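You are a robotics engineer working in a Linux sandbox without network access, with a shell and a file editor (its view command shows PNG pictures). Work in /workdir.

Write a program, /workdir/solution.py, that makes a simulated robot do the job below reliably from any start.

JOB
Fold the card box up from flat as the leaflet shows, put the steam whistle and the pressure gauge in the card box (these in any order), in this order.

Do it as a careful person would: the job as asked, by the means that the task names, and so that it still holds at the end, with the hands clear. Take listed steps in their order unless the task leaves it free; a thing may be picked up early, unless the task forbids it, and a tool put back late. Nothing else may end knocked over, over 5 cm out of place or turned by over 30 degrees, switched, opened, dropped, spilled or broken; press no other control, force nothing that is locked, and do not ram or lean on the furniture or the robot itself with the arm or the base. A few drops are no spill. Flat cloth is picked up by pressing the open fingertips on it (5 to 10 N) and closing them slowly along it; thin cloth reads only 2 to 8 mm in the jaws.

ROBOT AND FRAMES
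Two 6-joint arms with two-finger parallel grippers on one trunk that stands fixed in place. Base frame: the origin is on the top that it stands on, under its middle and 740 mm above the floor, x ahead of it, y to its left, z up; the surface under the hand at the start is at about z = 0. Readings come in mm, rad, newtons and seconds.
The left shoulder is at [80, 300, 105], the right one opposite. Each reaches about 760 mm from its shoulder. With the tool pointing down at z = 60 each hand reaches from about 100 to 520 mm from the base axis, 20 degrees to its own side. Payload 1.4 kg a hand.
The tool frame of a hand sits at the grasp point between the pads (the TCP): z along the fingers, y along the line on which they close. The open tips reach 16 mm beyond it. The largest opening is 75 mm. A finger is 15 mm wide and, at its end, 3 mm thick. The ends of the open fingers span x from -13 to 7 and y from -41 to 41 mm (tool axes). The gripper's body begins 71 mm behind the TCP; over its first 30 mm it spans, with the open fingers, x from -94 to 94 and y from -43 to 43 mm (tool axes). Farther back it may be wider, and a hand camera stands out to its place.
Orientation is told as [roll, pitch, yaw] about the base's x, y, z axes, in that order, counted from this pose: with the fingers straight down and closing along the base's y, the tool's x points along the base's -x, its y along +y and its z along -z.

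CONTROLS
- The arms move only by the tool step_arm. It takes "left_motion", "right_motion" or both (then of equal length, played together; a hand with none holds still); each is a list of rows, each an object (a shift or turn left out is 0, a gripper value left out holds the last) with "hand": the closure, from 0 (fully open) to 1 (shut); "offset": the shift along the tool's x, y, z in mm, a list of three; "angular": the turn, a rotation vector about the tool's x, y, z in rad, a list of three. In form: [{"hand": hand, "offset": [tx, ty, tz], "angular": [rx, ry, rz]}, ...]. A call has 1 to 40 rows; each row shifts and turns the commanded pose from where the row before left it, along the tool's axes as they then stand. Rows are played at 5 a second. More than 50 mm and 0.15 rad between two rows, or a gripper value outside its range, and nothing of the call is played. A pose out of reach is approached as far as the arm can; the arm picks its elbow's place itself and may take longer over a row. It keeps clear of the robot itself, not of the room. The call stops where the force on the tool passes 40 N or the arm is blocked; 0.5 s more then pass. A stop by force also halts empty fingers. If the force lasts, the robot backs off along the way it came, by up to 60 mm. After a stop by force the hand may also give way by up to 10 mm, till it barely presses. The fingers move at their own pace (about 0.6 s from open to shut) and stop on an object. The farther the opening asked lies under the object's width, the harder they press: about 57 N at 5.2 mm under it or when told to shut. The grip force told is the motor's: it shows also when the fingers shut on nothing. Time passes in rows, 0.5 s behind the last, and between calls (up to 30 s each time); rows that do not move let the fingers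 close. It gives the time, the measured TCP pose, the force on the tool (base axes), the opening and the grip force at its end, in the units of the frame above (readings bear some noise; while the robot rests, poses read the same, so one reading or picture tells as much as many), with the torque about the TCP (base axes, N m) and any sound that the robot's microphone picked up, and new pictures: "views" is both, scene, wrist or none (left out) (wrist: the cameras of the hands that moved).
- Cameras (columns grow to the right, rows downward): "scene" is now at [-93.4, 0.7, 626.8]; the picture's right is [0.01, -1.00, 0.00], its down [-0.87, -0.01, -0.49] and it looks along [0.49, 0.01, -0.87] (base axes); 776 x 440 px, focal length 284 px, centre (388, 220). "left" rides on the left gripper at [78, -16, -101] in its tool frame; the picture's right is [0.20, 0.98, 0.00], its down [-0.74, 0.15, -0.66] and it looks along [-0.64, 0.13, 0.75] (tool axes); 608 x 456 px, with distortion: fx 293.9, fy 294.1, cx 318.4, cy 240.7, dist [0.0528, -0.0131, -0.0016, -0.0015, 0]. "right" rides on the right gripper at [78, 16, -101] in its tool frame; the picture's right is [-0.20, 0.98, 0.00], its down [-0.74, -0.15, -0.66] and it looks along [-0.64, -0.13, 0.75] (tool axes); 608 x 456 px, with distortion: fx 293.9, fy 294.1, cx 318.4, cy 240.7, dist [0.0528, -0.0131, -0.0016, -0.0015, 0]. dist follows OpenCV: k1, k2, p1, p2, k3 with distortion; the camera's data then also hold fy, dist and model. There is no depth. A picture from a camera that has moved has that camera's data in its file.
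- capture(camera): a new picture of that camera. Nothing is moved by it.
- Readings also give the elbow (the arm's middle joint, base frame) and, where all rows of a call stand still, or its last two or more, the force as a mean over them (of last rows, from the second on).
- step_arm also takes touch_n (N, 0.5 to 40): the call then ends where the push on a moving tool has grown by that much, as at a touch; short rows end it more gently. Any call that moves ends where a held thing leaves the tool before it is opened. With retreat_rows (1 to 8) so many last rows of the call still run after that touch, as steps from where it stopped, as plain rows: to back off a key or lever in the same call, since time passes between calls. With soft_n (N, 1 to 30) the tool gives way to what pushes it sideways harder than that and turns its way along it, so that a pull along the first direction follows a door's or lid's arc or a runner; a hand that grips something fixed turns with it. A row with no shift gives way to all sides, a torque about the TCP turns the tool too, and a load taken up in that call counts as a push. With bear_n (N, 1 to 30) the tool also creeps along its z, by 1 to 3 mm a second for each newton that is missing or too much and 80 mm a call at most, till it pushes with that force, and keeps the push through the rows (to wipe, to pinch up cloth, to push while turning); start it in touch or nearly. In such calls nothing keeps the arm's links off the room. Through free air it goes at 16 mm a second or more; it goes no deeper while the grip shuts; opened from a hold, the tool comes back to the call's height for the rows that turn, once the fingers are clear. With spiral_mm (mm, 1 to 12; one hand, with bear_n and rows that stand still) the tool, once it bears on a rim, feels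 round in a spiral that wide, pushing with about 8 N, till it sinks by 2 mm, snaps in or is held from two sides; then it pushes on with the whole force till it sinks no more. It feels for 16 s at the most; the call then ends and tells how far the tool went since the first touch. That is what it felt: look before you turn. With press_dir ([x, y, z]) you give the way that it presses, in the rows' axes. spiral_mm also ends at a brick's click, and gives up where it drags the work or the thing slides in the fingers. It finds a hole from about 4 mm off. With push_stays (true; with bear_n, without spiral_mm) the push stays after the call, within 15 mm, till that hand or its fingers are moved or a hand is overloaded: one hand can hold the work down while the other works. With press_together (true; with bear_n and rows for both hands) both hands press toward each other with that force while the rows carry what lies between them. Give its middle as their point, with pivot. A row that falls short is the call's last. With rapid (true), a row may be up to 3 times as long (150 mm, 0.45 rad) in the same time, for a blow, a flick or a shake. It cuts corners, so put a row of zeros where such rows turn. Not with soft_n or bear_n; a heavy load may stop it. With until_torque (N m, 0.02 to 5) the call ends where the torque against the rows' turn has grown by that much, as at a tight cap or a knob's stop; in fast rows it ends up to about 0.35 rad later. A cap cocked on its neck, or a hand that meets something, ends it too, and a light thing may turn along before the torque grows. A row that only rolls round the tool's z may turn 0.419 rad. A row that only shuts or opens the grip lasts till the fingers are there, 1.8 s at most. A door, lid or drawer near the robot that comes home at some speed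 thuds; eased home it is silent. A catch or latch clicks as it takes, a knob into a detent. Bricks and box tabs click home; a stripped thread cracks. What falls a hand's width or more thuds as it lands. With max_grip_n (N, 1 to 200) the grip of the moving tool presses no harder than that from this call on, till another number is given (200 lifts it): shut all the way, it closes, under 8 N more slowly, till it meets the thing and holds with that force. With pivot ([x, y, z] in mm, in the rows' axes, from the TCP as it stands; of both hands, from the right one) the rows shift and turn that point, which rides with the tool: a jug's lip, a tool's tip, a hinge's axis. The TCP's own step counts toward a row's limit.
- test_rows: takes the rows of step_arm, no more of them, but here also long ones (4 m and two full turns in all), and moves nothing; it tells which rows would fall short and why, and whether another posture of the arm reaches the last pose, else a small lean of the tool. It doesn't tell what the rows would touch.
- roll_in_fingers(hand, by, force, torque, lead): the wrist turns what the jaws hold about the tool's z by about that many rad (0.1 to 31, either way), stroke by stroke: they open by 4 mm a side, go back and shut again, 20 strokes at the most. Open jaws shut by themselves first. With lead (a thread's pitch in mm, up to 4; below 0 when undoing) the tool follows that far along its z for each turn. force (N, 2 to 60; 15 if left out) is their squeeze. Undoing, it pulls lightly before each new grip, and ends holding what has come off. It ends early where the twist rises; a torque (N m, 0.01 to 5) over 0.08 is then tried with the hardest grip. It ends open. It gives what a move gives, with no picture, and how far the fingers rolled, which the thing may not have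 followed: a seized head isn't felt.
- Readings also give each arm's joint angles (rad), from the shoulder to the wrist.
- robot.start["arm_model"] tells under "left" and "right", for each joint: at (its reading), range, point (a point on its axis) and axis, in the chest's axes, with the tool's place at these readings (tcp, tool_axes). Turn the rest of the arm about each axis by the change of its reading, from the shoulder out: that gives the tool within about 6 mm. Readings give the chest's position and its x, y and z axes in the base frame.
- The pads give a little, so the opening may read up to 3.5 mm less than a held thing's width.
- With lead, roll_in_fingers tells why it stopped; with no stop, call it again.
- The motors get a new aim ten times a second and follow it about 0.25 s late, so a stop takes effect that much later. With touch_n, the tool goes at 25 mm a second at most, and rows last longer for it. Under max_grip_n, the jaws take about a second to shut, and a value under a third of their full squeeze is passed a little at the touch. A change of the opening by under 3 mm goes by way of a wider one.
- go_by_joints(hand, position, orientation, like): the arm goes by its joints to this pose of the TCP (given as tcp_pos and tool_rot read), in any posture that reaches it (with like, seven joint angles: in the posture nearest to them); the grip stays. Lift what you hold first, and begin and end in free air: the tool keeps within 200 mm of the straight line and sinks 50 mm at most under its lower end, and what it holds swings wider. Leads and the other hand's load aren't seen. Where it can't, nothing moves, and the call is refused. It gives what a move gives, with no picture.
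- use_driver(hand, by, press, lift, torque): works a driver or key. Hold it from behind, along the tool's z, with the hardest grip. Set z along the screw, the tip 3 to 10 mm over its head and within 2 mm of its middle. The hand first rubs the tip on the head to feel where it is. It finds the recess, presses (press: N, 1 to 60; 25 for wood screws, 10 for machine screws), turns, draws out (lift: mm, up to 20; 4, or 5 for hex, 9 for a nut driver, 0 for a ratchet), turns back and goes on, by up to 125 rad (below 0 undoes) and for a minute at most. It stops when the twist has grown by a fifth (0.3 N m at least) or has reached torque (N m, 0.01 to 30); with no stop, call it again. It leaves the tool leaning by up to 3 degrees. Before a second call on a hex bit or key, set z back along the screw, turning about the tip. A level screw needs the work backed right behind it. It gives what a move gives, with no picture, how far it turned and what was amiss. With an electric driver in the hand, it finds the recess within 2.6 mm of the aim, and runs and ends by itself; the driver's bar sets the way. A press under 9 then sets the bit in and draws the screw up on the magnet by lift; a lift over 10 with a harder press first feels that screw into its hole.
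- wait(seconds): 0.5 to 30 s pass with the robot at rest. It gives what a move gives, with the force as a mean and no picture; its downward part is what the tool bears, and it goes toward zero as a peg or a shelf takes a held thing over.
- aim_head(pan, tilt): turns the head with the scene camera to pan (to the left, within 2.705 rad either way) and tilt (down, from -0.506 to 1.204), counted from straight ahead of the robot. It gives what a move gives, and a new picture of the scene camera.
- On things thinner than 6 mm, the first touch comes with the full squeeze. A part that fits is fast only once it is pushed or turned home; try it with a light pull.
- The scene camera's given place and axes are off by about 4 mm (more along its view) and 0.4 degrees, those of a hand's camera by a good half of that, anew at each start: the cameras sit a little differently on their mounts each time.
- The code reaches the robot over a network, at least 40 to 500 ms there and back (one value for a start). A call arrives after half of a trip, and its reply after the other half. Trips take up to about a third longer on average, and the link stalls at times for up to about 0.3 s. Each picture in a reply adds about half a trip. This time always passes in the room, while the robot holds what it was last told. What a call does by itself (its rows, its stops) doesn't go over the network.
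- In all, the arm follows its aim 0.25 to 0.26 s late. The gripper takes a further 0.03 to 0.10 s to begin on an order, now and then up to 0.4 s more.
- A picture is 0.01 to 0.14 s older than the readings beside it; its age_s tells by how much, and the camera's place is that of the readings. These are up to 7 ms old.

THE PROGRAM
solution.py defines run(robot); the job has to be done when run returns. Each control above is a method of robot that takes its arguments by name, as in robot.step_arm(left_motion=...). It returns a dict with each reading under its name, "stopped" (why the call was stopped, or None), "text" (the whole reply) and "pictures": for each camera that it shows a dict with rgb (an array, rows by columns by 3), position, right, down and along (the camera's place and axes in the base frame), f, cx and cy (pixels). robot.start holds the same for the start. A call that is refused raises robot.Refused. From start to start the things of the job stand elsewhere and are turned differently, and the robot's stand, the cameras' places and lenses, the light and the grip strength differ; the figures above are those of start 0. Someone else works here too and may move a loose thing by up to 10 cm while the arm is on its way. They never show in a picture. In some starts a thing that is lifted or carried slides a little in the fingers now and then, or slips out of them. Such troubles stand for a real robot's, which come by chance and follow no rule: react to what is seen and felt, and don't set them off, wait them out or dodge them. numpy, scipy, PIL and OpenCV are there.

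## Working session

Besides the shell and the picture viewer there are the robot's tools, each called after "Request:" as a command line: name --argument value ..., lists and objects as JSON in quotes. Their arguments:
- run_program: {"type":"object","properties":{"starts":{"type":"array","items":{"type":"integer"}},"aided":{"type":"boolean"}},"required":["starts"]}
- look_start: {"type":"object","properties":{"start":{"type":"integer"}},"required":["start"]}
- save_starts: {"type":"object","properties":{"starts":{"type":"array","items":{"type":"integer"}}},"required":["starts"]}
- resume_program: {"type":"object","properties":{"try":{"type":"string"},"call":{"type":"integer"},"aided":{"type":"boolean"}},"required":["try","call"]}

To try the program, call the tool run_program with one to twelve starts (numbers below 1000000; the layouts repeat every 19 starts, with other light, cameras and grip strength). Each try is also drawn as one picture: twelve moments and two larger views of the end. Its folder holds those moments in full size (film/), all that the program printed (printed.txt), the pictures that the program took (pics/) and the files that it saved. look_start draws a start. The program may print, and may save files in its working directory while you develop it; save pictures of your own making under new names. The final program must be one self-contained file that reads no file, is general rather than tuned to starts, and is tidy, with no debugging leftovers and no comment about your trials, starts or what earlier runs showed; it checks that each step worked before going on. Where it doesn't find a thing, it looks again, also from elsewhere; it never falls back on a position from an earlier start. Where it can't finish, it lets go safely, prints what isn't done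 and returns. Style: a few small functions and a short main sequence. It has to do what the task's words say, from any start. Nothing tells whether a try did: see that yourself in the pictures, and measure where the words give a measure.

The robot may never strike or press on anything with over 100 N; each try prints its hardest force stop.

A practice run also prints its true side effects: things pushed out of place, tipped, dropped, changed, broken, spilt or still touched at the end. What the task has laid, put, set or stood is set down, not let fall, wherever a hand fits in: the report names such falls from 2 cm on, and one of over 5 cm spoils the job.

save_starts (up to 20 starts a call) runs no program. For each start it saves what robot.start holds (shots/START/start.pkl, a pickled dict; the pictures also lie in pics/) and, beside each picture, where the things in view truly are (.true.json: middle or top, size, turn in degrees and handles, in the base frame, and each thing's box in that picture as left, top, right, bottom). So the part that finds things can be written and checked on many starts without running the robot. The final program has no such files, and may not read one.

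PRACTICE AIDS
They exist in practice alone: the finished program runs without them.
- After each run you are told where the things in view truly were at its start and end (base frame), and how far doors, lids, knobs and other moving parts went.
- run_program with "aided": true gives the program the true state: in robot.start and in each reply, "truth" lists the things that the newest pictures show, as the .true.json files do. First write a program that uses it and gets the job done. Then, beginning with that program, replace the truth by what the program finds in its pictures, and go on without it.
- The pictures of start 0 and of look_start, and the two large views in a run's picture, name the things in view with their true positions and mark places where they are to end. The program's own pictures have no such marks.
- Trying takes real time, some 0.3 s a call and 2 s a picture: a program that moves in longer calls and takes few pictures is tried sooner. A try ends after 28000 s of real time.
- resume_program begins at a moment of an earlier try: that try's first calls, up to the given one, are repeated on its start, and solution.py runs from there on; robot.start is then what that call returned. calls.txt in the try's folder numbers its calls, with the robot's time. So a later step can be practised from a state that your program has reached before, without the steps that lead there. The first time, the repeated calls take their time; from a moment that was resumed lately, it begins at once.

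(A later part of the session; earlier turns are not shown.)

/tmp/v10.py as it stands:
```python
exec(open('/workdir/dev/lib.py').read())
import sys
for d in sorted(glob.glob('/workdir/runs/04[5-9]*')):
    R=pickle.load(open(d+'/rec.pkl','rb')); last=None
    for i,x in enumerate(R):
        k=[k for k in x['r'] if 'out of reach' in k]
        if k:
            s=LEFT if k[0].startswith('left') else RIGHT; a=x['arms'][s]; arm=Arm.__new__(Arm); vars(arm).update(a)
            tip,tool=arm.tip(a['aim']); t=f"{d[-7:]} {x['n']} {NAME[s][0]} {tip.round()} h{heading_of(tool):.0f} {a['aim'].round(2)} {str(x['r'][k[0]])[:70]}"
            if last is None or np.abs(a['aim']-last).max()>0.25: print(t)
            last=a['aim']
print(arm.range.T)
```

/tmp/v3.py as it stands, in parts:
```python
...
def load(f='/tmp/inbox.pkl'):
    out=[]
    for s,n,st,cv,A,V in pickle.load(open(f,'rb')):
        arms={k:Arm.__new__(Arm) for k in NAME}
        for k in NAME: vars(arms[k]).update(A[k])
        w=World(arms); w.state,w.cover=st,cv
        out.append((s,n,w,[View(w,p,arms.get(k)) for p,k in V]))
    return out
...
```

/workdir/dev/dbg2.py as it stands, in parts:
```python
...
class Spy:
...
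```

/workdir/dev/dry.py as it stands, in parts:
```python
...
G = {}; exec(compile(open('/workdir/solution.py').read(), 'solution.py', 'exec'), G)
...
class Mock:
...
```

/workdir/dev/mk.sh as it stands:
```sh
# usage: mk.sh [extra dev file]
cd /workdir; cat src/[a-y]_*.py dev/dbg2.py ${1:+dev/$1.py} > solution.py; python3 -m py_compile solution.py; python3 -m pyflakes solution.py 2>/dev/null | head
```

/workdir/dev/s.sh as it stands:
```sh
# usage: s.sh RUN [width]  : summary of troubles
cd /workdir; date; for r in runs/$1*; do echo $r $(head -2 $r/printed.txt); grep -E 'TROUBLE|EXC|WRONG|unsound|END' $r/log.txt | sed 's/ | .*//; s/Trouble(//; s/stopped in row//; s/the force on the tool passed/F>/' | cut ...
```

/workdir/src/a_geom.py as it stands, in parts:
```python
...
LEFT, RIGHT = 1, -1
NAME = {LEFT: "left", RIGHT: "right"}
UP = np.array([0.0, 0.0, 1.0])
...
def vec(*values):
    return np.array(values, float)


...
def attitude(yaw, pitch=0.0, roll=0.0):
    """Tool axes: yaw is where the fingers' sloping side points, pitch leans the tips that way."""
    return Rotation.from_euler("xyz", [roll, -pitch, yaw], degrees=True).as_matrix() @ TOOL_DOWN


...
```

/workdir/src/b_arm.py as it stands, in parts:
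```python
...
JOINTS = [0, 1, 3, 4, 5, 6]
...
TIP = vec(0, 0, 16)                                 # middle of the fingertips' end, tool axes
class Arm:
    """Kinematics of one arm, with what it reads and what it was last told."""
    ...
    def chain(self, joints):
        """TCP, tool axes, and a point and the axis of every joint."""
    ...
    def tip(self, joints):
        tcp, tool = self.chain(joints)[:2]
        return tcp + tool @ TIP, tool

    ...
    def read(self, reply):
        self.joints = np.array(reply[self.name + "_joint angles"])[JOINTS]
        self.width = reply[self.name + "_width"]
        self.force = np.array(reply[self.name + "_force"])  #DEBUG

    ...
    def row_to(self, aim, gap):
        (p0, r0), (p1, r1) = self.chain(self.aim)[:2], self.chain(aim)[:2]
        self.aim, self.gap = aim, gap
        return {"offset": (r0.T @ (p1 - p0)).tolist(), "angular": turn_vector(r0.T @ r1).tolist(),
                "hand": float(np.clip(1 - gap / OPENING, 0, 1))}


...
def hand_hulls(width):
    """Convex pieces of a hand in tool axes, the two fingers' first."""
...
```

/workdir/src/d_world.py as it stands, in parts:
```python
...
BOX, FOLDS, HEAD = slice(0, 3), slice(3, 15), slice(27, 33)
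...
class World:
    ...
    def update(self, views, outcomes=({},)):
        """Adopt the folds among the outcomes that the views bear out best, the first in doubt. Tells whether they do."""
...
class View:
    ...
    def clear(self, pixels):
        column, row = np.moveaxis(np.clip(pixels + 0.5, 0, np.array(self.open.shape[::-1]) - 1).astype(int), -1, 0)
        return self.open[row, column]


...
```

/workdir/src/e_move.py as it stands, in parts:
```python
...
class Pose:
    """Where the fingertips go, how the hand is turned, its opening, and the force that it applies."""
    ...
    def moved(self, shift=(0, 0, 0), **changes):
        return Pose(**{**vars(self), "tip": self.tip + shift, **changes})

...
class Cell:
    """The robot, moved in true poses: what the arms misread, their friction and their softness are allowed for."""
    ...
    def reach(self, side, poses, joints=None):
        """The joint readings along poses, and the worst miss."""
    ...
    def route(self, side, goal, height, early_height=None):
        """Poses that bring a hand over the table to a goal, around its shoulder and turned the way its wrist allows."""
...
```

```bash
cd /workdir; python3 /tmp/v10.py; python3 /tmp/v11.py; sh dev/s.sh 047
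```

```text
start40 229 r [ 232. -106.  -24.] h-10 [0.94 0.46 1.87 1.14 1.92 1.21] row 8 (row 8: the arm would meet the other arm; short by 4.0 mm and 0.
start48 206 r [ 224. -118.  -21.] h-13 [0.92 0.41 1.93 1.13 1.9  1.24] row 8 (row 8: the arm would meet the other arm; short by 3.0 mm and 0.
start52 13 r [ 202. -234.    9.] h44 [ 0.51 -0.19  2.41  0.94  1.58 -0.25] row 3 (row 3: the arm would meet the robot's body; short by 6.0 mm and
start52 15 r [ 204. -232.   95.] h44 [ 0.45 -0.46  2.22  1.2   1.51 -0.31] row 1 (row 1: the arm would meet the robot's body; short by 2.0 mm and
start52 28 r [ 201. -237.   12.] h43 [ 0.5  -0.2   2.4   0.95  1.58 -0.26] row 3 (row 3: the arm would meet the robot's body; short by 12.0 mm an
start52 30 r [ 204. -234.   95.] h45 [ 0.44 -0.46  2.22  1.21  1.51 -0.33] row 1 (row 1: the arm would meet the robot's body; short by 3.0 mm and
start52 43 r [ 202. -236.    9.] h43 [ 0.5  -0.19  2.41  0.94  1.58 -0.25] row 3 (row 3: the arm would meet the robot's body; short by 9.0 mm and
start52 45 r [ 203. -234.   95.] h45 [ 0.45 -0.47  2.22  1.21  1.51 -0.33] row 1 (row 1: the arm would meet the robot's body; short by 3.0 mm and
start52 88 r [ 203. -236.    9.] h42 [ 0.5  -0.19  2.41  0.94  1.58 -0.24] row 3 (row 3: the arm would meet the robot's body; short by 7.0 mm and
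start52 90 r [ 205. -234.   95.] h44 [ 0.44 -0.46  2.22  1.2   1.51 -0.32] row 1 (row 1: the arm would meet the robot's body; short by 3.0 mm and
start52 103 r [ 203. -237.    9.] h42 [ 0.49 -0.19  2.41  0.94  1.58 -0.24] row 2 (row 2: the arm would meet the robot's body; short by 4.0 mm and
start52 105 r [ 203. -234.   94.] h44 [ 0.45 -0.47  2.22  1.21  1.51 -0.32] row 1 (row 1: the arm would meet the robot's body; short by 2.0 mm and
start52 118 r [ 203. -235.    9.] h47 [ 0.52 -0.19  2.41  0.94  1.58 -0.29] row 3 (row 3: the arm would meet the robot's body; short by 8.0 mm and
start52 120 r [ 204. -234.   95.] h46 [ 0.45 -0.46  2.22  1.21  1.5  -0.35] row 1 (row 1: the arm would meet the robot's body; short by 3.0 mm and
start53 317 l [251. 116. -15.] h-2 [0.91 0.44 1.87 1.1  1.97 0.97] row 8 (row 8: the arm would meet the other arm; short by 3.0 mm and 0.
start55 51 r [ 192. -240.   47.] h30 [ 0.46 -0.28  2.32  1.12  1.58 -0.07] row 2 (row 2: the arm would meet the robot's body; short by 3.0 mm and
start55 79 r [ 192. -241.   12.] h29 [ 0.45 -0.24  2.43  0.96  1.58 -0.06] row 1 (row 1: the arm would meet the robot's body; short by 12.0 mm an
start55 81 r [ 193. -237.   94.] h31 [ 0.44 -0.5   2.24  1.22  1.55 -0.1 ] row 1 (row 1: the arm would meet the robot's body; short by 3.0 mm and
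start55 94 r [ 192. -241.   12.] h30 [ 0.46 -0.24  2.43  0.96  1.58 -0.07] row 1 (row 1: the arm would meet the robot's body; short by 11.0 mm an
start55 96 r [ 194. -238.   94.] h32 [ 0.43 -0.5   2.24  1.22  1.54 -0.12] row 1 (row 1: the arm would meet the robot's body; short by 3.0 mm and
start55 122 r [ 192. -241.   12.] h29 [ 0.45 -0.24  2.43  0.96  1.58 -0.06] row 1 (row 1: the arm would meet the robot's body; short by 12.0 mm an
start55 124 r [ 193. -237.   94.] h31 [ 0.44 -0.5   2.24  1.22  1.55 -0.1 ] row 1 (row 1: the arm would meet the robot's body; short by 2.0 mm and
start55 161 r [ 192. -242.   12.] h30 [ 0.45 -0.24  2.43  0.96  1.58 -0.08] row 1 (row 1: the arm would meet the robot's body; short by 12.0 mm an
start55 163 r [ 193. -238.   94.] h30 [ 0.44 -0.51  2.24  1.22  1.55 -0.09] row 1 (row 1: the arm would meet the robot's body; short by 3.0 mm and
[[-2.58 -1.54  0.03 -1.54  0.03 -2.06]
 [ 3.02  2.06  3.05  1.54  3.11  2.06]]
start38 | enl 160>85(86)>85(86) | efl 165>90(90)>90(89) | enr 154>82(81)>82(93) | efr 163>88(88)>88(87) N=83 F=83
start40 | enl 159>85(86)>85(85) | efl 169>90(90)>90(89) | enr 157>84(86)>84(92) | efr 166>89(85)>89(87) N=82 F=81
start41 | enl 163>86(86)>86(87) | efl 162>88(89)>88(88) | enr 157>84(79)>84(94) | efr 166>91(90)>90(90) N=84 F=83
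start43 | enl 160>85(86)>85(85) | efl 162>88(88)>88(88) | enr 153>82(82)>81(91) | efr 164>89(89)>89(89) N=83 F=82
start46 | enl 157>83(82)>83(84) | efl 164>89(89)>89(88) | enr 157>83(85)>83(95) | efr 165>89(84)>89(89) N=82 F=84
start47 | enl 160>85(80)>85(86) | efl 162>89(81)>89(82) | enr 156>82(86)>82(90) | efr 159>87(90)>87(93) N=84 F=82
start50 | enl 152>82(86)>82(81) | efl 164>91(91)>91(90) | enr 154>82(83)>82(93) | efr 167>93(92)>83(93) N=84 F=83
start51 | enl 154>82(86)>82(83) | efl 165>91(91)>91(90) | enr 161>86(86)>86(95) | efr 155>85(78)>85(85) N=83 F=83
start42 | enl 167>89(92)>89(89) | efl 156>85(77)>85(81) | enr 150>80(84)>77(92) | efr 165>90(89)>82(92) N=80 F=84
start43 | enl 159>85(86)>85(85) | efl 160>87(87)>87(86) | enr 152>81(83)>80(92) | efr 168>92(91)>91(91) N=82 F=82
start44 | enl 159>85(86)>85(85) | efl 164>87(87)>87(86) | enr 159>85(89)>85(90) | efr 163>88(88)>88(88) N=83 F=82
start53 | enl 159>85(86)>85(86) | efl 163>89(89)>89(88) | enr 155>83(84)>71(95) | efr 164>89(87)>84(84) N=84 F=85
start56 | enl 156>84(79)>84(84) | efl 161>89(89)>89(88) | enr 156>84(86)>82(91) | efr 154>85(88)>85(84) N=82 F=84
315 step_arm [254.0, 3.0, 2.0] [239. 156.  16.] [237. -58.  17.] 52.3
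321 go_by_joints [242.0, -17.0, 2.0] [238. 139. 103.] [234. -60.  99.] 74.8
342 go_by_joints [229.0, -37.0, 2.0] [227. 126. 102.] [222. -80. 100.] 74.6
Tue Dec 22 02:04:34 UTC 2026
runs/047_start42
  unsound #420 1 [(53, 72, 1526)]
[free END] 886s #509
runs/047_start43
[TROUBLE Moved() pick_up>come_above] 747s #415
[free END] 804s #445
runs/047_start44
[TROUBLE ' 8 (right hand): F> i <lambda>>raise_wall>fork] 209s #115
[free END] 842s #466
runs/047_start48 Stopped: an ear would not fold. Not done: folding the box, putting the whistle and the gauge in
[TROUBLE Moved() pick_up>come_above] 36s #12
[TROUBLE ' 13 (left hand): F> i <lambda>>lay_down>go] 291s #164
[TROUBLE 'right hand out of reach, approached as far as the arm can') <lambda>>lift_end>fork] 366s #206
[TROUBLE "a pose is out of the right arm's reach") <lambda>>fold_ear>go] 382s #216
[TROUBLE "a pose is out of the right arm's reach") <lambda>>fold_ear>go] 397s #224
[TROUBLE "a pose is out of the right arm's reach") <lambda>>fold_ear>go] 410s #231
[TROUBLE "a pose is out of the right arm's reach") <lambda>>fold_ear>go] 424s #238
[free END] 436s #245
runs/047_start52 Stopped: the pressure gauge would not go to its place. Not done: making room, folding the box, putting the whistle and the gauge in
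[TROUBLE 'right hand out of reach, approached as far as the arm can') pick_up>feel_down>move] 38s #13
[TROUBLE 'right hand out of reach, approached as far as the arm can') carry>pick_up>feel_down] 42s #16
[TROUBLE 'right hand out of reach, approached as far as the arm can') pick_up>feel_down>move] 66s #28
[TROUBLE 'right hand out of reach, approached as far as the arm can') carry>pick_up>feel_down] 69s #31
[TROUBLE 'right hand out of reach, approached as far as the arm can') pick_up>feel_down>move] 90s #43
[TROUBLE 'right hand out of reach, approached as far as the arm can') carry>pick_up>feel_down] 93s #46
[TROUBLE 'right hand out of reach, approached as far as the arm can') pick_up>come_above>move] 112s #56
[TROUBLE 'right hand out of reach, approached as far as the arm can') carry>pick_up>come_above] 114s #58
[TROUBLE 'right hand out of reach, approached as far as the arm can') pick_up>come_above>move] 130s #66
[TROUBLE 'right hand out of reach, approached as far as the arm can') carry>pick_up>come_above] 133s #68
[TROUBLE 'right hand out of reach, approached as far as the arm can') pick_up>come_above>move] 150s #76
[TROUBLE 'right hand out of reach, approached as far as the arm can') carry>pick_up>come_above] 152s #78
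[TROUBLE 'right hand out of reach, approached as far as the arm can') pick_up>feel_down>move] 171s #88
[TROUBLE 'right hand out of reach, approached as far as the arm can') carry>pick_up>feel_down] 175s #91
runs/047_start53 Stopped: an end wall would not fold. Not done: folding the box, putting the whistle and the gauge in
[TROUBLE ' 10 (left hand): F> i <lambda>>lift_end>fork] 443s #275
[TROUBLE 'left hand out of reach, approached as far as the arm can') <lambda>>lift_end>fork] 528s #317
[TROUBLE 'left hand out of reach, approached as far as the arm can') <lambda>>lift_end>fork] 558s #338
[free END] 802s #456
runs/047_start55 Stopped: the pressure gauge would not go to its place. Not done: making room, folding the box, putting the whistle and the gauge in
[TROUBLE ' 8 (left hand): the held thing left the tool; t travel>move>play] 50s #20
[TROUBLE ' 8 (left hand): the held thing left the tool; t carry>travel>move] 55s #23
[TROUBLE ' 14 (left hand): the held thing left the tool;  travel>move>play] 95s #40
[TROUBLE ' 14 (left hand): the held thing left the tool;  carry>travel>move] 100s #43
[TROUBLE 'right hand out of reach, approached as far as the arm can') pick_up>come_above>move] 118s #51
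[TROUBLE 'right hand out of reach, approached as far as the arm can') carry>pick_up>come_above] 121s #54
[TROUBLE 'right hand out of reach, approached as far as the arm can') pick_up>come_above>move] 140s #64
[TROUBLE 'right hand out of reach, approached as far as the arm can') carry>pick_up>come_above] 143s #67
[TROUBLE 'right hand out of reach, approached as far as the arm can') pick_up>feel_down>move] 165s #79
[TROUBLE 'right hand out of reach, approached as far as the arm can') carry>pick_up>feel_down] 168s #82
[TROUBLE 'right hand out of reach, approached as far as the arm can') pick_up>feel_down>move] 190s #94
[TROUBLE 'right hand out of reach, approached as far as the arm can') carry>pick_up>feel_down] 193s #97
[TROUBLE 'right hand out of reach, approached as far as the arm can') pick_up>come_above>move] 212s #107
[TROUBLE 'right hand out of reach, approached as far as the arm can') carry>pick_up>come_above] 216s #110
runs/047_start56
  unsound #165 1 [(52, 105, 2)]
[TROUBLE ' 11 (right hand): F>  <lambda>>raise_wall>fork] 319s #171
[TROUBLE ' 13 (right hand): F>  <lambda>>raise_wall>fork] 395s #215
[TROUBLE 'the pressure gauge is gone') pick_up>come_above] 992s #498
[TROUBLE 'the pressure gauge is gone') carry>pick_up>come_above] 998s #500
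[free END] 1070s #534
```

```bash
cd /workdir; cut -c1-210 runs/047_start53/log.txt | sed -n 1,200p | grep -n -v SOUND | sed -n 20,90p
```

```text
20:[free a long wall] 166s #97 |  box=258,1,2,91,0 W=365,311,14,-45,0 G=309,-392,12,-133,0 ERR 
21:[rolled 30] 182s #108 | r (70,-3,11) e(-2,-3,-5) F(3,2,11) w=43 | F=11 box=259,1,2,91,0 W=365,311,14,-45,0 G=309,-392,12,-133,0
22:[free a long wall] 186s #111 | F=11 box=256,2,2,91,0 W=365,311,14,-45,0 G=309,-392,12,-133,0 ERR 
23:[rolled 40] 203s #122 | r (69,-0,17) e(0,-0,-4) F(3,2,10) w=45 | F=51 box=251,2,2,91,0 W=365,311,14,-45,0 G=309,-392,12,-133,0
24:[free a long wall] 206s #125 | F=26 box=248,2,2,91,0 W=365,311,14,-45,0 G=309,-392,12,-133,0 ERR 
25:[rolled 40] 224s #138 | r (72,2,17) e(6,2,2) F(4,2,10) w=38 | F=74 box=249,1,2,91,0 W=365,311,14,-45,0 G=309,-392,12,-133,0
26:[free a long wall] 229s #142 | F=42 box=237,1,2,92,0 W=365,311,14,-45,0 G=309,-392,12,-133,0 ERR 
27:[rolled 40] 248s #155 | r (56,2,4) e(-2,2,0) F(4,4,13) w=3 | F=124 box=235,0,2,92,0 W=365,311,14,-45,0 G=309,-392,12,-133,0
28:[free a long wall] 254s #160 | F=71 box=232,0,2,93,0 W=365,311,14,-45,0 G=309,-392,12,-133,0 ERR 
29:[rolled 30] 272s #170 | r (-76,-2,15) e(-5,-2,-2) F(-2,1,18) w=45 | N=11 F=71 box=231,0,2,93,0 W=365,311,14,-45,0 G=309,-392,12,-133,0
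30:[free a long wall] 276s #173 | N=11 F=71 box=231,-1,2,93,0 W=365,311,14,-45,0 G=309,-392,12,-133,0 ERR 
31:[rolled 40] 293s #184 | r (-75,-3,19) e(-7,-3,-1) F(-2,2,7) w=44 | N=57 F=71 box=234,-1,2,93,0 W=365,311,14,-45,0 G=309,-392,12,-133,0
32:[free a long wall] 297s #187 | N=26 F=71 box=234,-1,2,93,0 W=365,311,14,-45,0 G=309,-392,12,-133,0 ERR 
33:[rolled 40] 316s #199 | r (-71,1,14) e(-6,1,-0) F(-2,1,10) w=29 | N=90 F=71 box=233,-1,2,93,0 W=365,311,14,-45,0 G=309,-392,12,-133,0
34:[free a long wall] 323s #204 | N=71 F=71 box=232,-3,2,93,0 W=365,311,14,-45,0 G=309,-392,12,-133,0 ERR 
35:[free slid] 347s #222 | N=70 F=71 box=258,1,2,91,0 W=365,311,14,-45,0 G=309,-392,12,-133,0 ERR 
36:[laid] 374s #234 | r (19,-67,11) e(-15,-11,-7) F(7,2,23) w=0 | N=70 F=161 efl=-79 efr=-79 box=257,1,2,91,0 W=365,311,14,-45,0 G=309,-392,12,-133,0
37:[free a long wall] 379s #237 | N=70 F=90 efl=-40 efr=-40 box=257,1,2,91,0 W=365,311,14,-45,0 ERR efl:+10
38:[laid] 392s #244 | r (-22,-62,15) e(11,1,-2) F(-7,2,21) w=0 | N=161 F=90 enl=-79 efl=-40 enr=-79 efr=-40 box=257,1,2,91,0 W=365,311,14,-45,0
39:[free a long wall] 396s #247 | N=90 F=90 enl=-39 efl=-40 enr=-39 efr=-40 box=257,1,2,91,0 W=365,311,14,-45,0 ERR enr:+9
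40:MARK walls 247 396s
41:[stopped in row 8 (right hand): the held ] 417s #257 | r (-1,-166,19) e(-1,-12,4) F(0,-1,1) w=32 | N=90 F=87 enl=-39 efl=-40 enr=-39 efr=-40 ir=7 box=257,0,2,91,0 W=365,311,14,-45,0 G=309,-392,12,-133,0
42:[rolled 34] 418s #258 | r (5,-151,6) e(5,3,-10) F(-1,-3,11) w=12 | N=90 F=87 enl=-39 efl=-40 enr=-39 efr=-40 ir=7 box=257,0,2,91,0 W=365,311,14,-45,0 G=309,-392,12,-133,0
43:[free an end flap] 422s #262 | N=90 F=87 enl=-39 efl=-40 enr=-39 efr=-39 tr=-2 ir=6 box=257,0,2,91,0 W=365,311,14,-45,0 G=309,-392,12,-133,0 ERR 
44:[rolled 34] 441s #274 | r (-1,-165,17) e(-1,-9,0) F(-1,-4,12) w=40 | N=90 F=85 enl=-39 efl=-40 enr=-39 efr=-39 tr=5 ir=43 box=257,0,2,91,0 W=365,311,14,-45,0 G=309,-392,12,-133,0
45:[STOP stopped in row 10 (left hand): the force on the tool passed its limit ] 443s #275 | r (1,-174,27) e(1,-3,-38) F(0,-0,2) w=70 | N=90 F=82 enl=-39 efl=-39 enr=-39 efr=-39 or=2 ir=16 box=257,1,2,91,0 W=365,3
46:[TROUBLE Trouble('stopped in row 10 (left hand): the force on the tool passed i <lambda>>lift_end>fork] 443s #275 | N=90 F=82 enl=-39 efl=-39 enr=-39 efr=-39 or=2 ir=16 box=257,1,2,91,0 W=365,311,14,-45,0 G=309
47:[free recovered] 451s #282 | N=90 F=82 enl=-39 efl=-39 enr=-39 efr=-39 ir=16 box=255,3,2,91,0 W=365,311,14,-45,0 G=309,-392,12,-133,0 ERR 
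48:[free an ear] 475s #293 | N=83 F=82 enl=-39 efl=-39 enr=83 efr=-39 ir=16 box=255,3,2,91,0 W=365,311,14,-45,0 G=309,-392,12,-133,0 ERR 
49:[free an ear] 497s #302 | N=83 F=84 enl=-39 efl=-39 enr=83 efr=89 ir=16 box=255,3,2,91,0 W=365,311,14,-45,0 G=309,-392,12,-133,0 ERR 
50:[STOP left hand out of reach, approached as far as the arm can] 528s #317 | l (-4,154,5) e(-4,-2,-11) F(-1,-0,10) w=31 | N=83 F=84 enl=-39 efl=-39 enr=83 efr=89 ir=16 box=254,3,2,92,0 W=365,311,14,-45,0 G=309,-
51:[TROUBLE Trouble('left hand out of reach, approached as far as the arm can') <lambda>>lift_end>fork] 528s #317 | N=83 F=84 enl=-39 efl=-39 enr=83 efr=89 ir=16 box=254,3,2,92,0 W=365,311,14,-45,0 G=309,-392,12,-
52:[free recovered] 536s #324 | N=83 F=84 enl=-39 efl=-39 enr=74 efr=87 ir=16 box=242,-17,2,91,0 W=365,311,14,-45,0 G=309,-392,12,-133,0 ERR enr:+16
53:[STOP left hand out of reach, approached as far as the arm can] 558s #338 | l (-3,161,11) e(-3,7,-4) F(1,3,15) w=47 | N=83 F=84 enl=-39 efl=-39 enr=74 efr=87 tl=8 il=31 ir=16 box=241,-17,2,91,0 W=365,311,14,-45
54:[TROUBLE Trouble('left hand out of reach, approached as far as the arm can') <lambda>>lift_end>fork] 558s #338 | N=83 F=84 enl=-39 efl=-39 enr=74 efr=87 tl=8 il=31 ir=16 box=241,-17,2,91,0 W=365,311,14,-45,0 G=
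55:[free recovered] 566s #345 | N=83 F=84 enl=-39 efl=-39 enr=71 efr=84 il=11 ir=16 box=229,-37,2,90,0 W=365,311,14,-45,0 G=309,-392,12,-133,0 ERR enr:+20
56:[free an ear] 591s #356 | N=84 F=84 enl=85 efl=-39 enr=71 efr=84 il=11 ir=16 box=229,-37,2,90,0 W=365,311,14,-45,0 G=309,-392,12,-133,0 ERR enr:+20
57:[free an ear] 612s #365 | N=84 F=85 enl=85 efl=89 enr=71 efr=84 il=11 ir=16 box=229,-37,2,90,0 W=365,311,14,-45,0 G=309,-392,12,-133,0 ERR enr:+18
58:MARK ears 365 612s
59:[free an end wall] 629s #373 | N=84 F=85 enl=85 efl=89 enr=71 efr=84 ol=34 tl=7 il=10 ir=16 box=229,-37,2,90,0 W=365,311,14,-45,0 G=309,-392,12,-133,0 ERR enr:+18
60:[free straight] 641s #379 | N=90 F=85 enl=86 efl=89 enr=71 efr=84 ol=34 tl=7 il=10 ir=16 box=229,-37,2,90,0 W=365,311,14,-45,0 G=309,-392,12,-133,0 ERR enr:+18
61:[free straight] 651s #385 | N=90 F=91 enl=86 efl=89 enr=71 efr=84 ol=34 tl=7 il=10 ir=16 box=229,-37,2,90,0 W=365,311,14,-45,0 G=309,-392,12,-133,0 ERR enr:+20 efr:+5
62:[over] 664s #390 | l (-7,75,25) e(1,-2,-2) F(-1,1,2) w=36 | N=89 F=91 enl=89 efl=90 enr=71 efr=84 ol=88 tl=99 il=32 ir=16 box=229,-37,2,90,0 W=365,311,14,-45,0 G=309,-392,12,-133,0
63:[low] 666s #391 | l (-8,77,8) e(-1,-1,-1) F(-0,1,1) w=35 | N=89 F=91 enl=89 efl=90 enr=71 efr=84 ol=88 tl=98 il=48 ir=16 box=229,-37,2,90,0 W=365,311,14,-45,0 G=309,-392,12,-133,0
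64:[stopped in row 5 (left hand): the held t] 667s #392 | l (-7,86,7) e(1,-1,-3) F(-1,-1,-0) w=19 | N=89 F=91 enl=90 efl=90 enr=71 efr=84 ol=89 tl=74 il=96 ir=16 box=229,-37,2,90,0 W=365,311,14,-45,0 G=309,-392,12
65:[seat] 671s #394 | l (-7,89,10) e(0,-1,-3) F(1,4,-0) w=10 | N=89 F=91 enl=90 efl=90 enr=71 efr=84 ol=90 tl=69 il=111 ir=16 box=229,-38,2,90,1 W=365,311,14,-45,0 G=309,-392,12,-133,0
66:[drag 10] 675s #396 | l (-10,91,4) e(-3,2,0) F(1,2,26) w=10 | N=89 F=91 enl=90 efl=90 enr=71 efr=84 ol=90 tl=72 il=108 ir=16 box=229,-38,2,90,0 W=365,311,14,-45,0 G=309,-392,12,-133,0
68:[wipe 12] 681s #398 | l (-18,99,3) e(-10,6,-3) F(-2,-12,13) w=18 | N=89 F=91 enl=90 efl=90 enr=71 efr=84 ol=90 tl=81 il=99 ir=16 box=229,-38,2,90,0 W=365,311,14,-45,0 G=309,-392,12,-133,0
69:[top] 694s #407 | l (-8,89,49) e(-0,2,-3) F(1,-2,10) w=0 | N=89 F=91 enl=90 efl=90 enr=71 efr=84 ol=90 tl=83 il=96 ir=16 box=229,-38,2,90,0 W=365,311,14,-45,0 G=309,-392,12,-133,0
70:[home] 696s #408 | l (-11,91,44) e(-3,4,-6) F(0,-3,28) w=0 | N=89 F=91 enl=90 efl=90 enr=71 efr=84 ol=89 tl=93 il=88 ir=16 box=229,-38,2,90,0 W=365,311,14,-45,0 G=309,-392,12,-133,0
71:[free an inner wal] 700s #411 | N=89 F=91 enl=90 efl=90 enr=71 efr=84 ol=89 tl=91 il=88 ir=16 box=229,-38,2,90,0 W=365,311,14,-45,0 G=309,-392,12,-133,0 ERR enr:+24 efr:+7
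72:[free an end wall] 736s #427 | N=85 F=91 enl=90 efl=90 enr=73 efr=85 ol=89 tl=91 il=88 or=6 tr=9 ir=17 box=228,-38,2,90,0 W=365,311,14,-45,0 G=309,-392,12,-133,0 ERR enr:+22
73:[free an end wall] 753s #435 | N=85 F=91 enl=90 efl=90 enr=74 efr=85 ol=89 tl=91 il=88 or=6 tr=10 ir=17 box=228,-38,2,90,0 W=365,311,14,-45,0 G=309,-392,12,-133,0 ERR enr:+20
74:[free an end wall] 770s #443 | N=85 F=90 enl=90 efl=90 enr=74 efr=85 ol=89 tl=91 il=88 or=7 tr=10 ir=18 box=228,-38,2,90,0 W=365,311,14,-45,0 G=309,-392,12,-133,0 ERR enr:+18
75:[free an end wall] 787s #451 | N=85 F=90 enl=90 efl=90 enr=74 efr=85 ol=89 tl=91 il=88 or=6 tr=10 ir=22 box=228,-38,2,90,0 W=365,311,14,-45,0 G=309,-392,12,-133,0 ERR enr:+18 tr:+6 ir:-5
76:[free END] 802s #456 | F=90 enl=90 efl=90 enr=74 efr=85 ol=89 tl=91 il=88 or=6 tr=10 ir=22 box=227,-38,2,90,0 W=365,311,14,-45,0 G=309,-392,12,-133,0 ERR enr:+18 tr:+6 ir:-5
```

```bash
cd /workdir; cat > /tmp/w1.py <<'E'
exec(open('/workdir/dev/lib.py').read())
for run,a,b in (('047_start53',316,322),('047_start53',337,343),('047_start52',12,18)):
    R=pickle.load(open(f'/workdir/runs/{run}/rec.pkl','rb'))
    for x in R[a-1:b]:
        s=f"{x['n']} {x['name']} "
        if x['name']!='capture':
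            for k in NAME:
                arm=Arm.__new__(Arm); vars(arm).update(x['arms'][k]); j=np.array(x['r'][NAME[k]+'_joint angles'])[JOINTS]
                s+=f" | aim {arm.tip(arm.aim)[0].round()} is {arm.tip(j)[0].round()} d{np.degrees(arm.aim-j).round(1)}"
        print(s)
        for k in x['r']:
            if 'out of reach' in k: print('   ',k,':',x['r'][k], '| stopped',x['r']['stopped'])
E
python3 /tmp/w1.py; sed -n '316,322p' runs/047_start53/calls.txt | cut -c1-250
```

```text
316 step_arm  | aim [213. 190. -28.] is [241. 155.  -0.] d[ 0.5  3.9  4.   1.6  4.6 -0.5] | aim [ 207. -112.  -44.] is [239. -52.   2.] d[ 0.1  4.6  4.1  5.9  7.2 -1.8]
317 step_arm  | aim [251. 116. -15.] is [243. 137.   6.] d[ 1.   4.2 -1.6 -4.2 -0.3  3.3] | aim [ 207. -112.  -44.] is [239. -52.   2.] d[ 0.1  4.6  4.1  5.9  7.2 -1.8]
    left hand out of reach, approached as far as the arm can : row 8 (row 8: the arm would meet the other arm; short by 3.0 mm and 0.035 rad) | stopped None
318 step_arm  | aim [245. 139.  91.] is [248. 128.  63.] d[-0.8 -0.  -6.7  9.2  0.1 -2.6] | aim [239. -52.   2.] is [239. -52.   2.] d[0. 0. 0. 0. 0. 0.]
319 go_by_joints  | aim [245. 139.  91.] is [242. 138.  87.] d[-0.3 -0.1 -0.7  0.4  0.2 -0.6] | aim [239. -52.   2.] is [239. -52.   2.] d[0. 0. 0. 0. 0. 0.]
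320 step_arm  | aim [245. 139.  91.] is [242. 138.  87.] d[-0.3 -0.1 -0.7  0.3  0.2 -0.6] | aim [239. -51.  92.] is [213. -89.  37.] d[-2.4 -6.7 -3.3 -5.  -7.  -0.7]
321 go_by_joints  | aim [245. 139.  91.] is [242. 138.  88.] d[-0.3 -0.1 -0.6  0.3  0.2 -0.6] | aim [239. -51.  92.] is [235. -54.  84.] d[-0.5 -0.5 -0.8 -0.3 -0.9 -0.5]
322 capture 
337 step_arm  | aim [206. 172. -28.] is [230. 134.  -0.] d[ 0.5  3.9  4.   1.6  4.9 -0.2] | aim [ 194. -131.  -40.] is [227. -72.   4.] d[ 0.1  4.2  4.4  5.8  7.4 -1.9]
338 step_arm  | aim [240.  93. -19.] is [231. 124.  10.] d[ 1.6  5.2 -2.1 -6.  -0.8  3.8] | aim [ 194. -131.  -40.] is [227. -72.   3.] d[ 0.1  4.2  4.4  5.8  7.3 -1.9]
    left hand out of reach, approached as far as the arm can : row 8 (row 8: the arm would meet the other arm; short by 4.0 mm and 0.035 rad) | stopped None
339 step_arm  | aim [234. 125.  91.] is [239. 109.  54.] d[-0.8  0.  -9.1 13.4  1.1 -2.7] | aim [227. -72.   3.] is [227. -72.   3.] d[0. 0. 0. 0. 0. 0.]
340 go_by_joints  | aim [234. 125.  91.] is [231. 124.  86.] d[-0.2 -0.1 -1.   0.6  0.6 -0.1] | aim [227. -72.   3.] is [227. -72.   3.] d[0. 0. 0. 0. 0. 0.]
341 step_arm  | aim [234. 125.  91.] is [230. 125.  86.] d[-0.2 -0.1 -0.9  0.4  0.5 -0.1] | aim [228. -71.  92.] is [ 201. -108.   41.] d[-2.7 -6.6 -3.2 -5.2 -7.1 -0.6]
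342 go_by_joints  | aim [234. 125.  91.] is [231. 125.  86.] d[-0.2 -0.1 -0.8  0.4  0.5 -0.1] | aim [228. -71.  92.] is [224. -74.  85.] d[-0.3 -0.5 -0.8 -0.3 -0.4 -0.2]
343 capture 
12 capture 
13 step_arm  | aim [277. 259. 135.] is [280. 260. 134.] d[-0.3 -0.8  0.4  0.5 -0.4  0.2] | aim [ 202. -234.    9.] is [ 203. -233.   27.] d[ 0.   1.7  3.1 -4.6  0.3  0.3]
    right hand out of reach, approached as far as the arm can : row 3 (row 3: the arm would meet the robot's body; short by 6.0 mm and 0.0 rad) | stopped None
14 step_arm  | aim [280. 260. 134.] is [280. 260. 133.] d[ 0.1  0.  -0.1  0.   0.   0. ] | aim [ 203. -233.   27.] is [ 203. -233.   27.] d[0. 0. 0. 0. 0. 0.]
15 step_arm  | aim [280. 260. 134.] is [280. 260. 133.] d[ 0.1  0.  -0.1  0.   0.   0. ] | aim [ 204. -232.   95.] is [ 203. -233.   27.] d[ -3.2 -14.   -7.6  10.8  -3.7  -3.2]
    right hand out of reach, approached as far as the arm can : row 1 (row 1: the arm would meet the robot's body; short by 2.0 mm and 0.105 rad) | stopped None
16 go_by_joints  | aim [280. 260. 133.] is [280. 260. 133.] d[0. 0. 0. 0. 0. 0.] | aim [ 203. -233.   27.] is [ 203. -233.   27.] d[0. 0. 0. 0. 0. 0.]
17 go_by_joints  | aim [280. 260. 133.] is [280. 260. 133.] d[-0.1  0.   0.   0.  -0.1  0. ] | aim [ 203. -233.   27.] is [ 203. -233.   27.] d[0. 0. 0. 0. 0. 0.]
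18 step_arm  | aim [299. 290. 110.] is [299. 290. 109.] d[-0.  -0.5  0.3 -0.4 -0.2 -0.3] | aim [ 203. -233.   27.] is [ 203. -233.   27.] d[0. 0. 0. 0. 0. 0.]
316 525.8 s step_arm
317 528.2 s step_arm
318 531.7 s step_arm
319 532.6 s go_by_joints
320 535.2 s step_arm
321 536.1 s go_by_joints
322 536.2 s capture
```

```bash
cd /workdir; grep -v SOUND runs/047_start48/log.txt | sed 's/ W=.*G=[-0-9,]*//' | cut -c1-190 | sed -n '22,50p'; cat > /tmp/w2.py <<'E'
exec(open('/workdir/dev/lib.py').read())
for run,ns in (('047_start52',(12,13,15,56,66)),('047_start55',(51,79,81,107))):
    R=pickle.load(open(f'/workdir/runs/{run}/rec.pkl','rb'))
    for n in ns:
        x=R[n-1]; arm=Arm.__new__(Arm); vars(arm).update(x['arms'][RIGHT]); 
        for j in (arm.aim,np.array(x['r'].get('right_joint angles',np.insert(arm.joints,2,0)))[JOINTS]):
            tcp,tool,pts,_=arm.chain(j); P=np.concatenate(hand_hulls(75))@tool.T+tcp; d=np.hypot(*(P-arm.points[0])[:,:2].T); c=tcp+tool@vec(108,0,-114)
            print(run[-2:],n,(tcp+tool@TIP).round(),f'pitch {np.degrees(np.arcsin(tool[:2,2]@(-tool[:2,0])/np.linalg.norm(tool[:2,0]))):.0f} min {d.min():.0f} cam',c.round(),f'{np.hypot(*(c-arm.points[0])[:2]):.0f}',end=' | ')
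        print()
print(arm.points)
E
python3 /tmp/w2.py
```

```text
[rolled 40] 236s #136 | r (-73,-4,17) e(-6,-4,-2) F(-3,1,11) w=42 | N=60 F=71 box=256,-8,2,87,0 W=349,310,14,126,0
[free a long wall] 240s #139 | N=29 F=71 box=257,-8,2,87,0 W=349,310,14,126,0 ERR 
[rolled 40] 258s #149 | r (-67,-3,8) e(-2,-3,-4) F(-1,1,7) w=22 | N=103 F=71 box=255,-8,2,87,0 W=349,310,14,126,0
[free a long wall] 264s #154 | N=71 F=71 box=259,-7,2,89,0 W=349,310,14,126,0 ERR 
[STOP stopped in row 13 (left hand): the force on the tool passed its limit ] 291s #164 | r (46,-58,32) e(7,4,0) F(-0,-1,-1) w=0 | N=71 F=98 box=247,-6,2,85,0
[TROUBLE Trouble('stopped in row 13 (left hand): the force on the tool passed i <lambda>>lay_down>go] 291s #164 | N=71 F=98 box=247,-6,2,85,0
[free recovered] 298s #171 | N=70 F=73 box=240,-6,2,80,0 ERR 
[laid] 320s #181 | r (18,-65,12) e(-17,-7,-6) F(8,3,23) w=0 | N=70 F=161 efl=-78 efr=-78 box=240,-6,2,80,0
[free a long wall] 324s #184 | N=70 F=90 efl=-39 efr=-39 box=240,-6,2,80,0 ERR efl:+9
[laid] 339s #191 | r (-28,-71,12) e(-2,-22,-6) F(-9,2,22) w=0 | N=161 F=90 enl=-78 efl=-39 enr=-78 efr=-39 box=240,-6,2,80,0
[free a long wall] 343s #194 | N=90 F=90 enl=-39 efl=-39 enr=-39 efr=-39 box=240,-6,2,80,0 ERR 
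MARK walls 194 343s
[STOP right hand out of reach, approached as far as the arm can] 366s #206 | r (-1,-164,14) e(-1,-10,-1) F(-1,-6,15) w=43 | N=90 F=90 enl=-39 efl=-39 enr=-39 efr=-39 tr=8 ir=32 box=240,-6,2,
[TROUBLE Trouble('right hand out of reach, approached as far as the arm can') <lambda>>lift_end>fork] 366s #206 | N=90 F=90 enl=-39 efl=-39 enr=-39 efr=-39 tr=8 ir=32 box=240,-6,2,80,0
[STOP stopped in row 7 (right hand): the force on the tool passed its limit ] 368s #207 | r (2,-187,8) e(3,-23,-73) F(-1,-0,2) w=70 | N=90 F=89 enl=-39 efl=-39 enr=-39 efr=-39 tr=-2 ir=8 box
[free recovered] 373s #213 | N=90 F=89 enl=-39 efl=-39 enr=-39 efr=-39 ir=8 box=239,-8,2,80,0 W=349,310,14,126,0 ERR 
[TROUBLE Trouble("a pose is out of the right arm's reach") <lambda>>fold_ear>go] 382s #216 | N=90 F=89 enl=-39 efl=-39 enr=-39 efr=-39 ir=8 box=239,-8,2,80,0 W=349,310,14,126,0
[free recovered] 388s #221 | N=90 F=89 enl=-39 efl=-39 enr=-39 efr=-39 ir=8 box=239,-8,2,80,0 ERR 
[TROUBLE Trouble("a pose is out of the right arm's reach") <lambda>>fold_ear>go] 397s #224 | N=90 F=89 enl=-39 efl=-39 enr=-39 efr=-39 ir=8 box=239,-8,2,80,0
[free recovered] 401s #228 | N=90 F=89 enl=-39 efl=-39 enr=-39 efr=-39 ir=8 box=238,-7,2,81,0 ERR 
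[TROUBLE Trouble("a pose is out of the right arm's reach") <lambda>>fold_ear>go] 410s #231 | N=90 F=89 enl=-39 efl=-39 enr=-39 efr=-39 ir=8 box=238,-7,2,81,0
[free recovered] 414s #235 | N=90 F=89 enl=-39 efl=-39 enr=-39 efr=-39 ir=8 box=237,-7,2,81,0 ERR 
[TROUBLE Trouble("a pose is out of the right arm's reach") <lambda>>fold_ear>go] 424s #238 | N=90 F=89 enl=-39 efl=-39 enr=-39 efr=-39 ir=8 box=237,-7,2,81,0
[free recovered] 427s #242 | N=90 F=89 enl=-39 efl=-39 enr=-39 efr=-39 ir=8 box=237,-6,2,81,0 ERR 
[free END] 436s #245 | N=90 F=89 enl=-39 efl=-39 enr=-39 efr=-39 ir=8 box=237,-6,2,81,0 ERR 
52 12 [ 202. -238.   49.] pitch 0 min 44 cam [ 124. -314.  179.] 66 | 52 12 [ 203. -235.   50.] pitch 0 min 46 cam [ 126. -312.  180.] 67 | 
52 13 [ 202. -234.    9.] pitch -1 min 47 cam [ 125. -307.  140.] 66 | 52 13 [ 203. -233.   27.] pitch -1 min 48 cam [ 126. -307.  158.] 67 | 
52 15 [ 204. -232.   95.] pitch 11 min 28 cam [ 111. -324.  202.] 56 | 52 15 [ 203. -233.   27.] pitch -1 min 48 cam [ 126. -307.  158.] 67 | 
52 56 [ 194. -240.   43.] pitch 15 min 20 cam [  94. -336.  140.] 49 | 52 56 [ 193. -234.   83.] pitch 15 min 26 cam [ 101. -337.  180.] 55 | 
52 66 [ 193. -240.   43.] pitch 15 min 22 cam [  95. -337.  140.] 51 | 52 66 [ 195. -234.   82.] pitch 15 min 27 cam [ 103. -337.  180.] 57 | 
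55 51 [ 192. -240.   47.] pitch -1 min 41 cam [ 100. -293.  178.] 41 | 55 51 [ 192. -238.   53.] pitch -0 min 40 cam [ 100. -294.  183.] 40 | 
55 79 [ 192. -241.   12.] pitch -1 min 41 cam [  99. -292.  143.] 40 | 55 79 [ 193. -237.   51.] pitch -0 min 41 cam [ 101. -293.  182.] 42 | 
55 81 [ 193. -237.   94.] pitch 11 min 19 cam [  82. -305.  202.] 23 | 55 81 [ 192. -238.   51.] pitch -0 min 41 cam [ 101. -293.  182.] 41 | 
55 107 [ 192. -240.   47.] pitch -1 min 40 cam [ 101. -294.  178.] 42 | 55 107 [ 192. -238.   54.] pitch -0 min 39 cam [ 101. -295.  185.] 42 | 
[[  59.9 -300.    64. ]
 [  79.9 -299.8  104.9]
 [ 193.4 -298.8  343.3]
 [ 444.8 -296.6  363.4]
 [ 483.  -296.3  288.8]
 [ 443.  -296.4  254.1]]
```

```bash
cd /workdir; cat dev/dry.py dev/sub.py; nproc
```

```text
# dry run of solution.py against an ideal robot that always succeeds: python3 dev/dry.py START
import sys, os, pickle, json, glob, time, numpy as np
os.makedirs('/tmp/dry', exist_ok=True); os.chdir('/tmp/dry')
G = {}; exec(compile(open('/workdir/solution.py').read(), 'solution.py', 'exec'), G)
s = int(sys.argv[1]); S = pickle.load(open(f'/workdir/shots/{s}/start.pkl', 'rb'))
T = json.load(open(sorted(glob.glob(f'/workdir/shots/{s}/pics/*scene*.true.json'))[0])); T = {t['name']: t for t in (T if isinstance(T, list) else T['things'])}
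G['LOG'] = open(f'log{s}.txt', 'w'); cells = []; init = G['Cell'].__init__
def new(c, r): cells.append(c); init(c, r)
G['Cell'].__init__ = new
class Mock:
    start = S; clock = 0
    class Refused(Exception): pass
    def __getattr__(m, name):
        def call(**kw):
            r = {k: v for k, v in S.items() if k not in ('truth', 'pictures')}; r['stopped'] = None; c = cells[0]
            if name == 'capture': return dict(pictures={kw['camera']: S['pictures'][kw['camera']]})
            for k in ('left_motion', 'right_motion'):
                for row in kw.get(k, []): assert np.linalg.norm(row['offset']) <= 50 and np.linalg.norm(row['angular']) <= .15, row
            Mock.clock += 1; r['clock'] = Mock.clock; names = [f.name for f in G['traceback'].extract_stack()]
            if 'tuck' in names and kw.get('max_grip_n') == 13: r['heard'] = 'click, click'
            for side, a in c.arms.items():
                j = a.meant
                if 'feel_down' in names and c.meant(side).tip[2] < 0: j = c.reach(side, [c.meant(side).moved((0, 0, -c.meant(side).tip[2]))])[0][0]
                r[a.name + '_joint angles'] = np.insert(j, 2, 0).tolist(); r[a.name + '_width'] = a.gap
                if a.gap == 0 and kw.get('max_grip_n', 200) < 100: r[a.name + '_width'] = max(0, a.width - 1)
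                if a.gap == 0 and 'carry' in names and a.width > 5: r[a.name + '_width'] = [f for f, _ in G['traceback'].walk_stack(None) if f.f_code.co_name == 'carry'][0].f_locals['thing'].width - 2
            return r
        return call
def look(c, *a, outcomes=({},)):
    o = {h: (max(v, c.world.fold(h) + 25) if h[0] == 'wall' and v < 80 else v) for h, v in outcomes[0].items()}; c.world.expect(o)
def find(c, thing, views, reach=None, least=0):
    if thing.place is None:
        t = T[thing.name]; yaw = np.radians(t['yaw']); thing.place = np.r_[t['centre'][:2] + (G['turn'](G['UP'] * yaw) @ [0, 9.5 * (thing.width > 30), 0])[:2], yaw]
    return True
G['Cell'].look = look; G['Cell'].find = find
fb = G['Cell'].find_box
def find_box(c, views, o=({},)):
    for a in c.arms.values(): a.j = a.joints; a.joints = a.home
    views[-1].__init__(c.world, views[-1].picture, None); r = fb(c, views, o)
    for a in c.arms.values(): a.joints = a.j
    return r
G['Cell'].find_box = find_box
t0 = time.time(); G['run'](Mock())
L = open(f'log{s}.txt').read().splitlines(); print(s, len(L), 'lines;', Mock.clock, 'calls', round(time.time() - t0), 's'); print('\n'.join('   ' + l.split('|')[0][:200] for l in L if 'EXC' in l or 'TROUBLE' in l or 'plan' in l))
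def sub(f, a, b):
    f='/workdir/src/'+f if '/' not in f else f
    s=open(f).read(); assert s.count(a)==1, (f, a, s.count(a)); open(f,'w').write(s.replace(a,b))
def between(f, a, b, new):
    f='/workdir/src/'+f; s=open(f).read(); i=s.index(a); j=s.index(b,i); open(f,'w').write(s[:i]+new+s[j:])
2
```

```bash
cd /workdir; cat > /tmp/w3.py <<'E'
import sys
sys.argv=['x','0']
src=open('/workdir/dev/dry.py').read().split("fb = G['Cell'].find_box")[0]; exec(src)
globals().update({k:G[k] for k in ('LEFT','RIGHT','NEAR','FAR','vec','BOX')})
worst={}; reach=G['Cell'].reach
def rr(c,side,poses,joints=None):
    p,m=reach(c,side,poses,joints); f=sys._getframe(1); 
    if f.f_code.co_name=='move':
        while f and f.f_code.co_name not in ('lay_down','fold_ear','lift_end','raise_end','roll_over','tuck','press_home','straighten','hold_down','raise_wall'): f=f.f_back
        if f: worst[f.f_code.co_name]=max(worst.get(f.f_code.co_name,0),m)
        m=0
    return p,m
G['Cell'].reach=rr; G['misplaced']=lambda c,t:False
G['Cell'].play=lambda c,aims,loosely,**o:[ (setattr(c.arms[s],'joints',c.arms[s].meant),setattr(c.arms[s],'gap',a[-1][1]),setattr(c.arms[s],'width',a[-1][1] or max(0,c.arms[s].width-1)),setattr(c,'clicks',1)) for s,a in aims.items()]
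G['note']=lambda *a:None; G['mark']=lambda *a:None
for x,y,yaw in [(262,0,0),(250,0,0),(240,0,0),(230,0,0),(220,0,0),(280,0,0),(295,0,0),(250,30,0),(250,-30,0),(250,0,4),(250,0,-4),(250,0,8),(250,0,-8),(240,0,-5),(240,25,-5),(240,-25,-5),(262,0,-10),(262,0,10),(262,50,0),(262,-50,0)]:
    cells.clear(); worst.clear(); c=G['Cell'](G['Spy'](Mock())); c.world.state[BOX]=x,y,np.radians(yaw)
    try: G['fold_box'](c)
    except G['Trouble'] as e: print(e)
    print(x,y,yaw,{k:round(v,1) for k,v in worst.items() if v>1.5},flush=True)
E
timeout 550 python3 /tmp/w3.py
```

```text
262 0 0 {'lay_down': np.float64(1.8)}
250 0 0 {}
240 0 0 {}
230 0 0 {}
220 0 0 {}
280 0 0 {'lay_down': np.float64(2.9)}
295 0 0 {'lay_down': np.float64(3.8), 'straighten': np.float64(1.6)}
250 30 0 {'lay_down': np.float64(1.7)}
250 -30 0 {}
250 0 4 {'lay_down': np.float64(2.1)}
250 0 -4 {}
250 0 8 {'lay_down': np.float64(3.1), 'fold_ear': np.float64(2.7)}
250 0 -8 {'fold_ear': np.float64(2.7)}
240 0 -5 {'fold_ear': np.float64(1.7)}
240 25 -5 {'fold_ear': np.float64(2.6)}
240 -25 -5 {}
262 0 -10 {'fold_ear': np.float64(2.8), 'straighten': np.float64(1.9)}
262 0 10 {'lay_down': np.float64(4.2), 'fold_ear': np.float64(2.8)}
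262 50 0 {'lay_down': np.float64(2.9)}
262 -50 0 {}
```

```bash
cd /workdir; cat > /tmp/w4.py <<'E'
import glob,pickle,re,collections
C=collections.Counter()
for f in sorted(glob.glob('/workdir/runs/0[0-4]*/rec.pkl'))[::2]:
    try: R=pickle.load(open(f,'rb'))
    except Exception as e: continue
    for x in R:
        r=x.get('r',{}) if isinstance(x,dict) else {}
        for k in r:
            if 'reach' in k: C[re.sub(r'[\d.]+','N',k+' : '+str(r[k]))]+=1
        if r.get('stopped'): C[re.sub(r'[\d.]+','N',r['stopped'])]+=1
for k,v in C.most_common(): print(v,k[:260])
E
timeout 500 python3 /tmp/w4.py; df -h /workdir | tail -1
```

```text
29 stopped in row N (right hand): the force on the tool passed its limit at N N (the readings are from after the stop); the commanded pose is now the measured one
20 stopped in row N (right hand): the held thing left the tool; the commanded pose is now the measured one
18 stopped in row N (left hand): the held thing left the tool; the commanded pose is now the measured one
13 right hand out of reach, approached as far as the arm can : row N (row N: the arm would meet the other arm; short by N mm and N rad)
12 stopped in row N (left hand): the force on the tool passed its limit at N N (the readings are from after the stop); the commanded pose is now the measured one
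6 left hand out of reach, approached as far as the arm can : row N (row N: the arm would meet the other arm; short by N mm and N rad)
2 right hand out of reach, approached as far as the arm can : row N (row N: the arm would meet the robot's body; short by N mm and N rad)
1 stopped in row N (right hand): the arm was blocked; the commanded pose is now the measured one
/dev/vda        252G  5.5G   76G   7% /
```

```bash
cd /workdir; cat > dev/probe.py <<'E'


def run(robot):
    cell = Cell(Spy(robot)); arm = cell.arms[RIGHT]; out = []
    first = True
    for x in (130, 160, 190):
        for y in (-420, -360, -300, -240, -180, -120, -60):
            for dh in (-90, -45, 0, 45, 90):
                az = np.degrees(np.arctan2(y + 300, x - 60)); goal = Pose((x, y, 8), attitude(az + dh), 75)
                poses = cell.route(RIGHT, goal.moved(70 * UP), 90) + [goal]
                path, miss = cell.reach(RIGHT, poses)
                if miss > 3: continue
                keep = arm.aim.copy(); rows = [arm.row_to(j, 75) for j in path]; arm.aim = keep
                r = robot.test_rows(right_motion=rows)
                if first: print(r['text'][:600]); first = False
                out.append((x, y, az + dh, path[-1], r['text']))
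    pickle.dump((out, vars(arm)), open('probe.pkl', 'wb'))
E
sh dev/mk.sh probe
```

```text
(no output)
```

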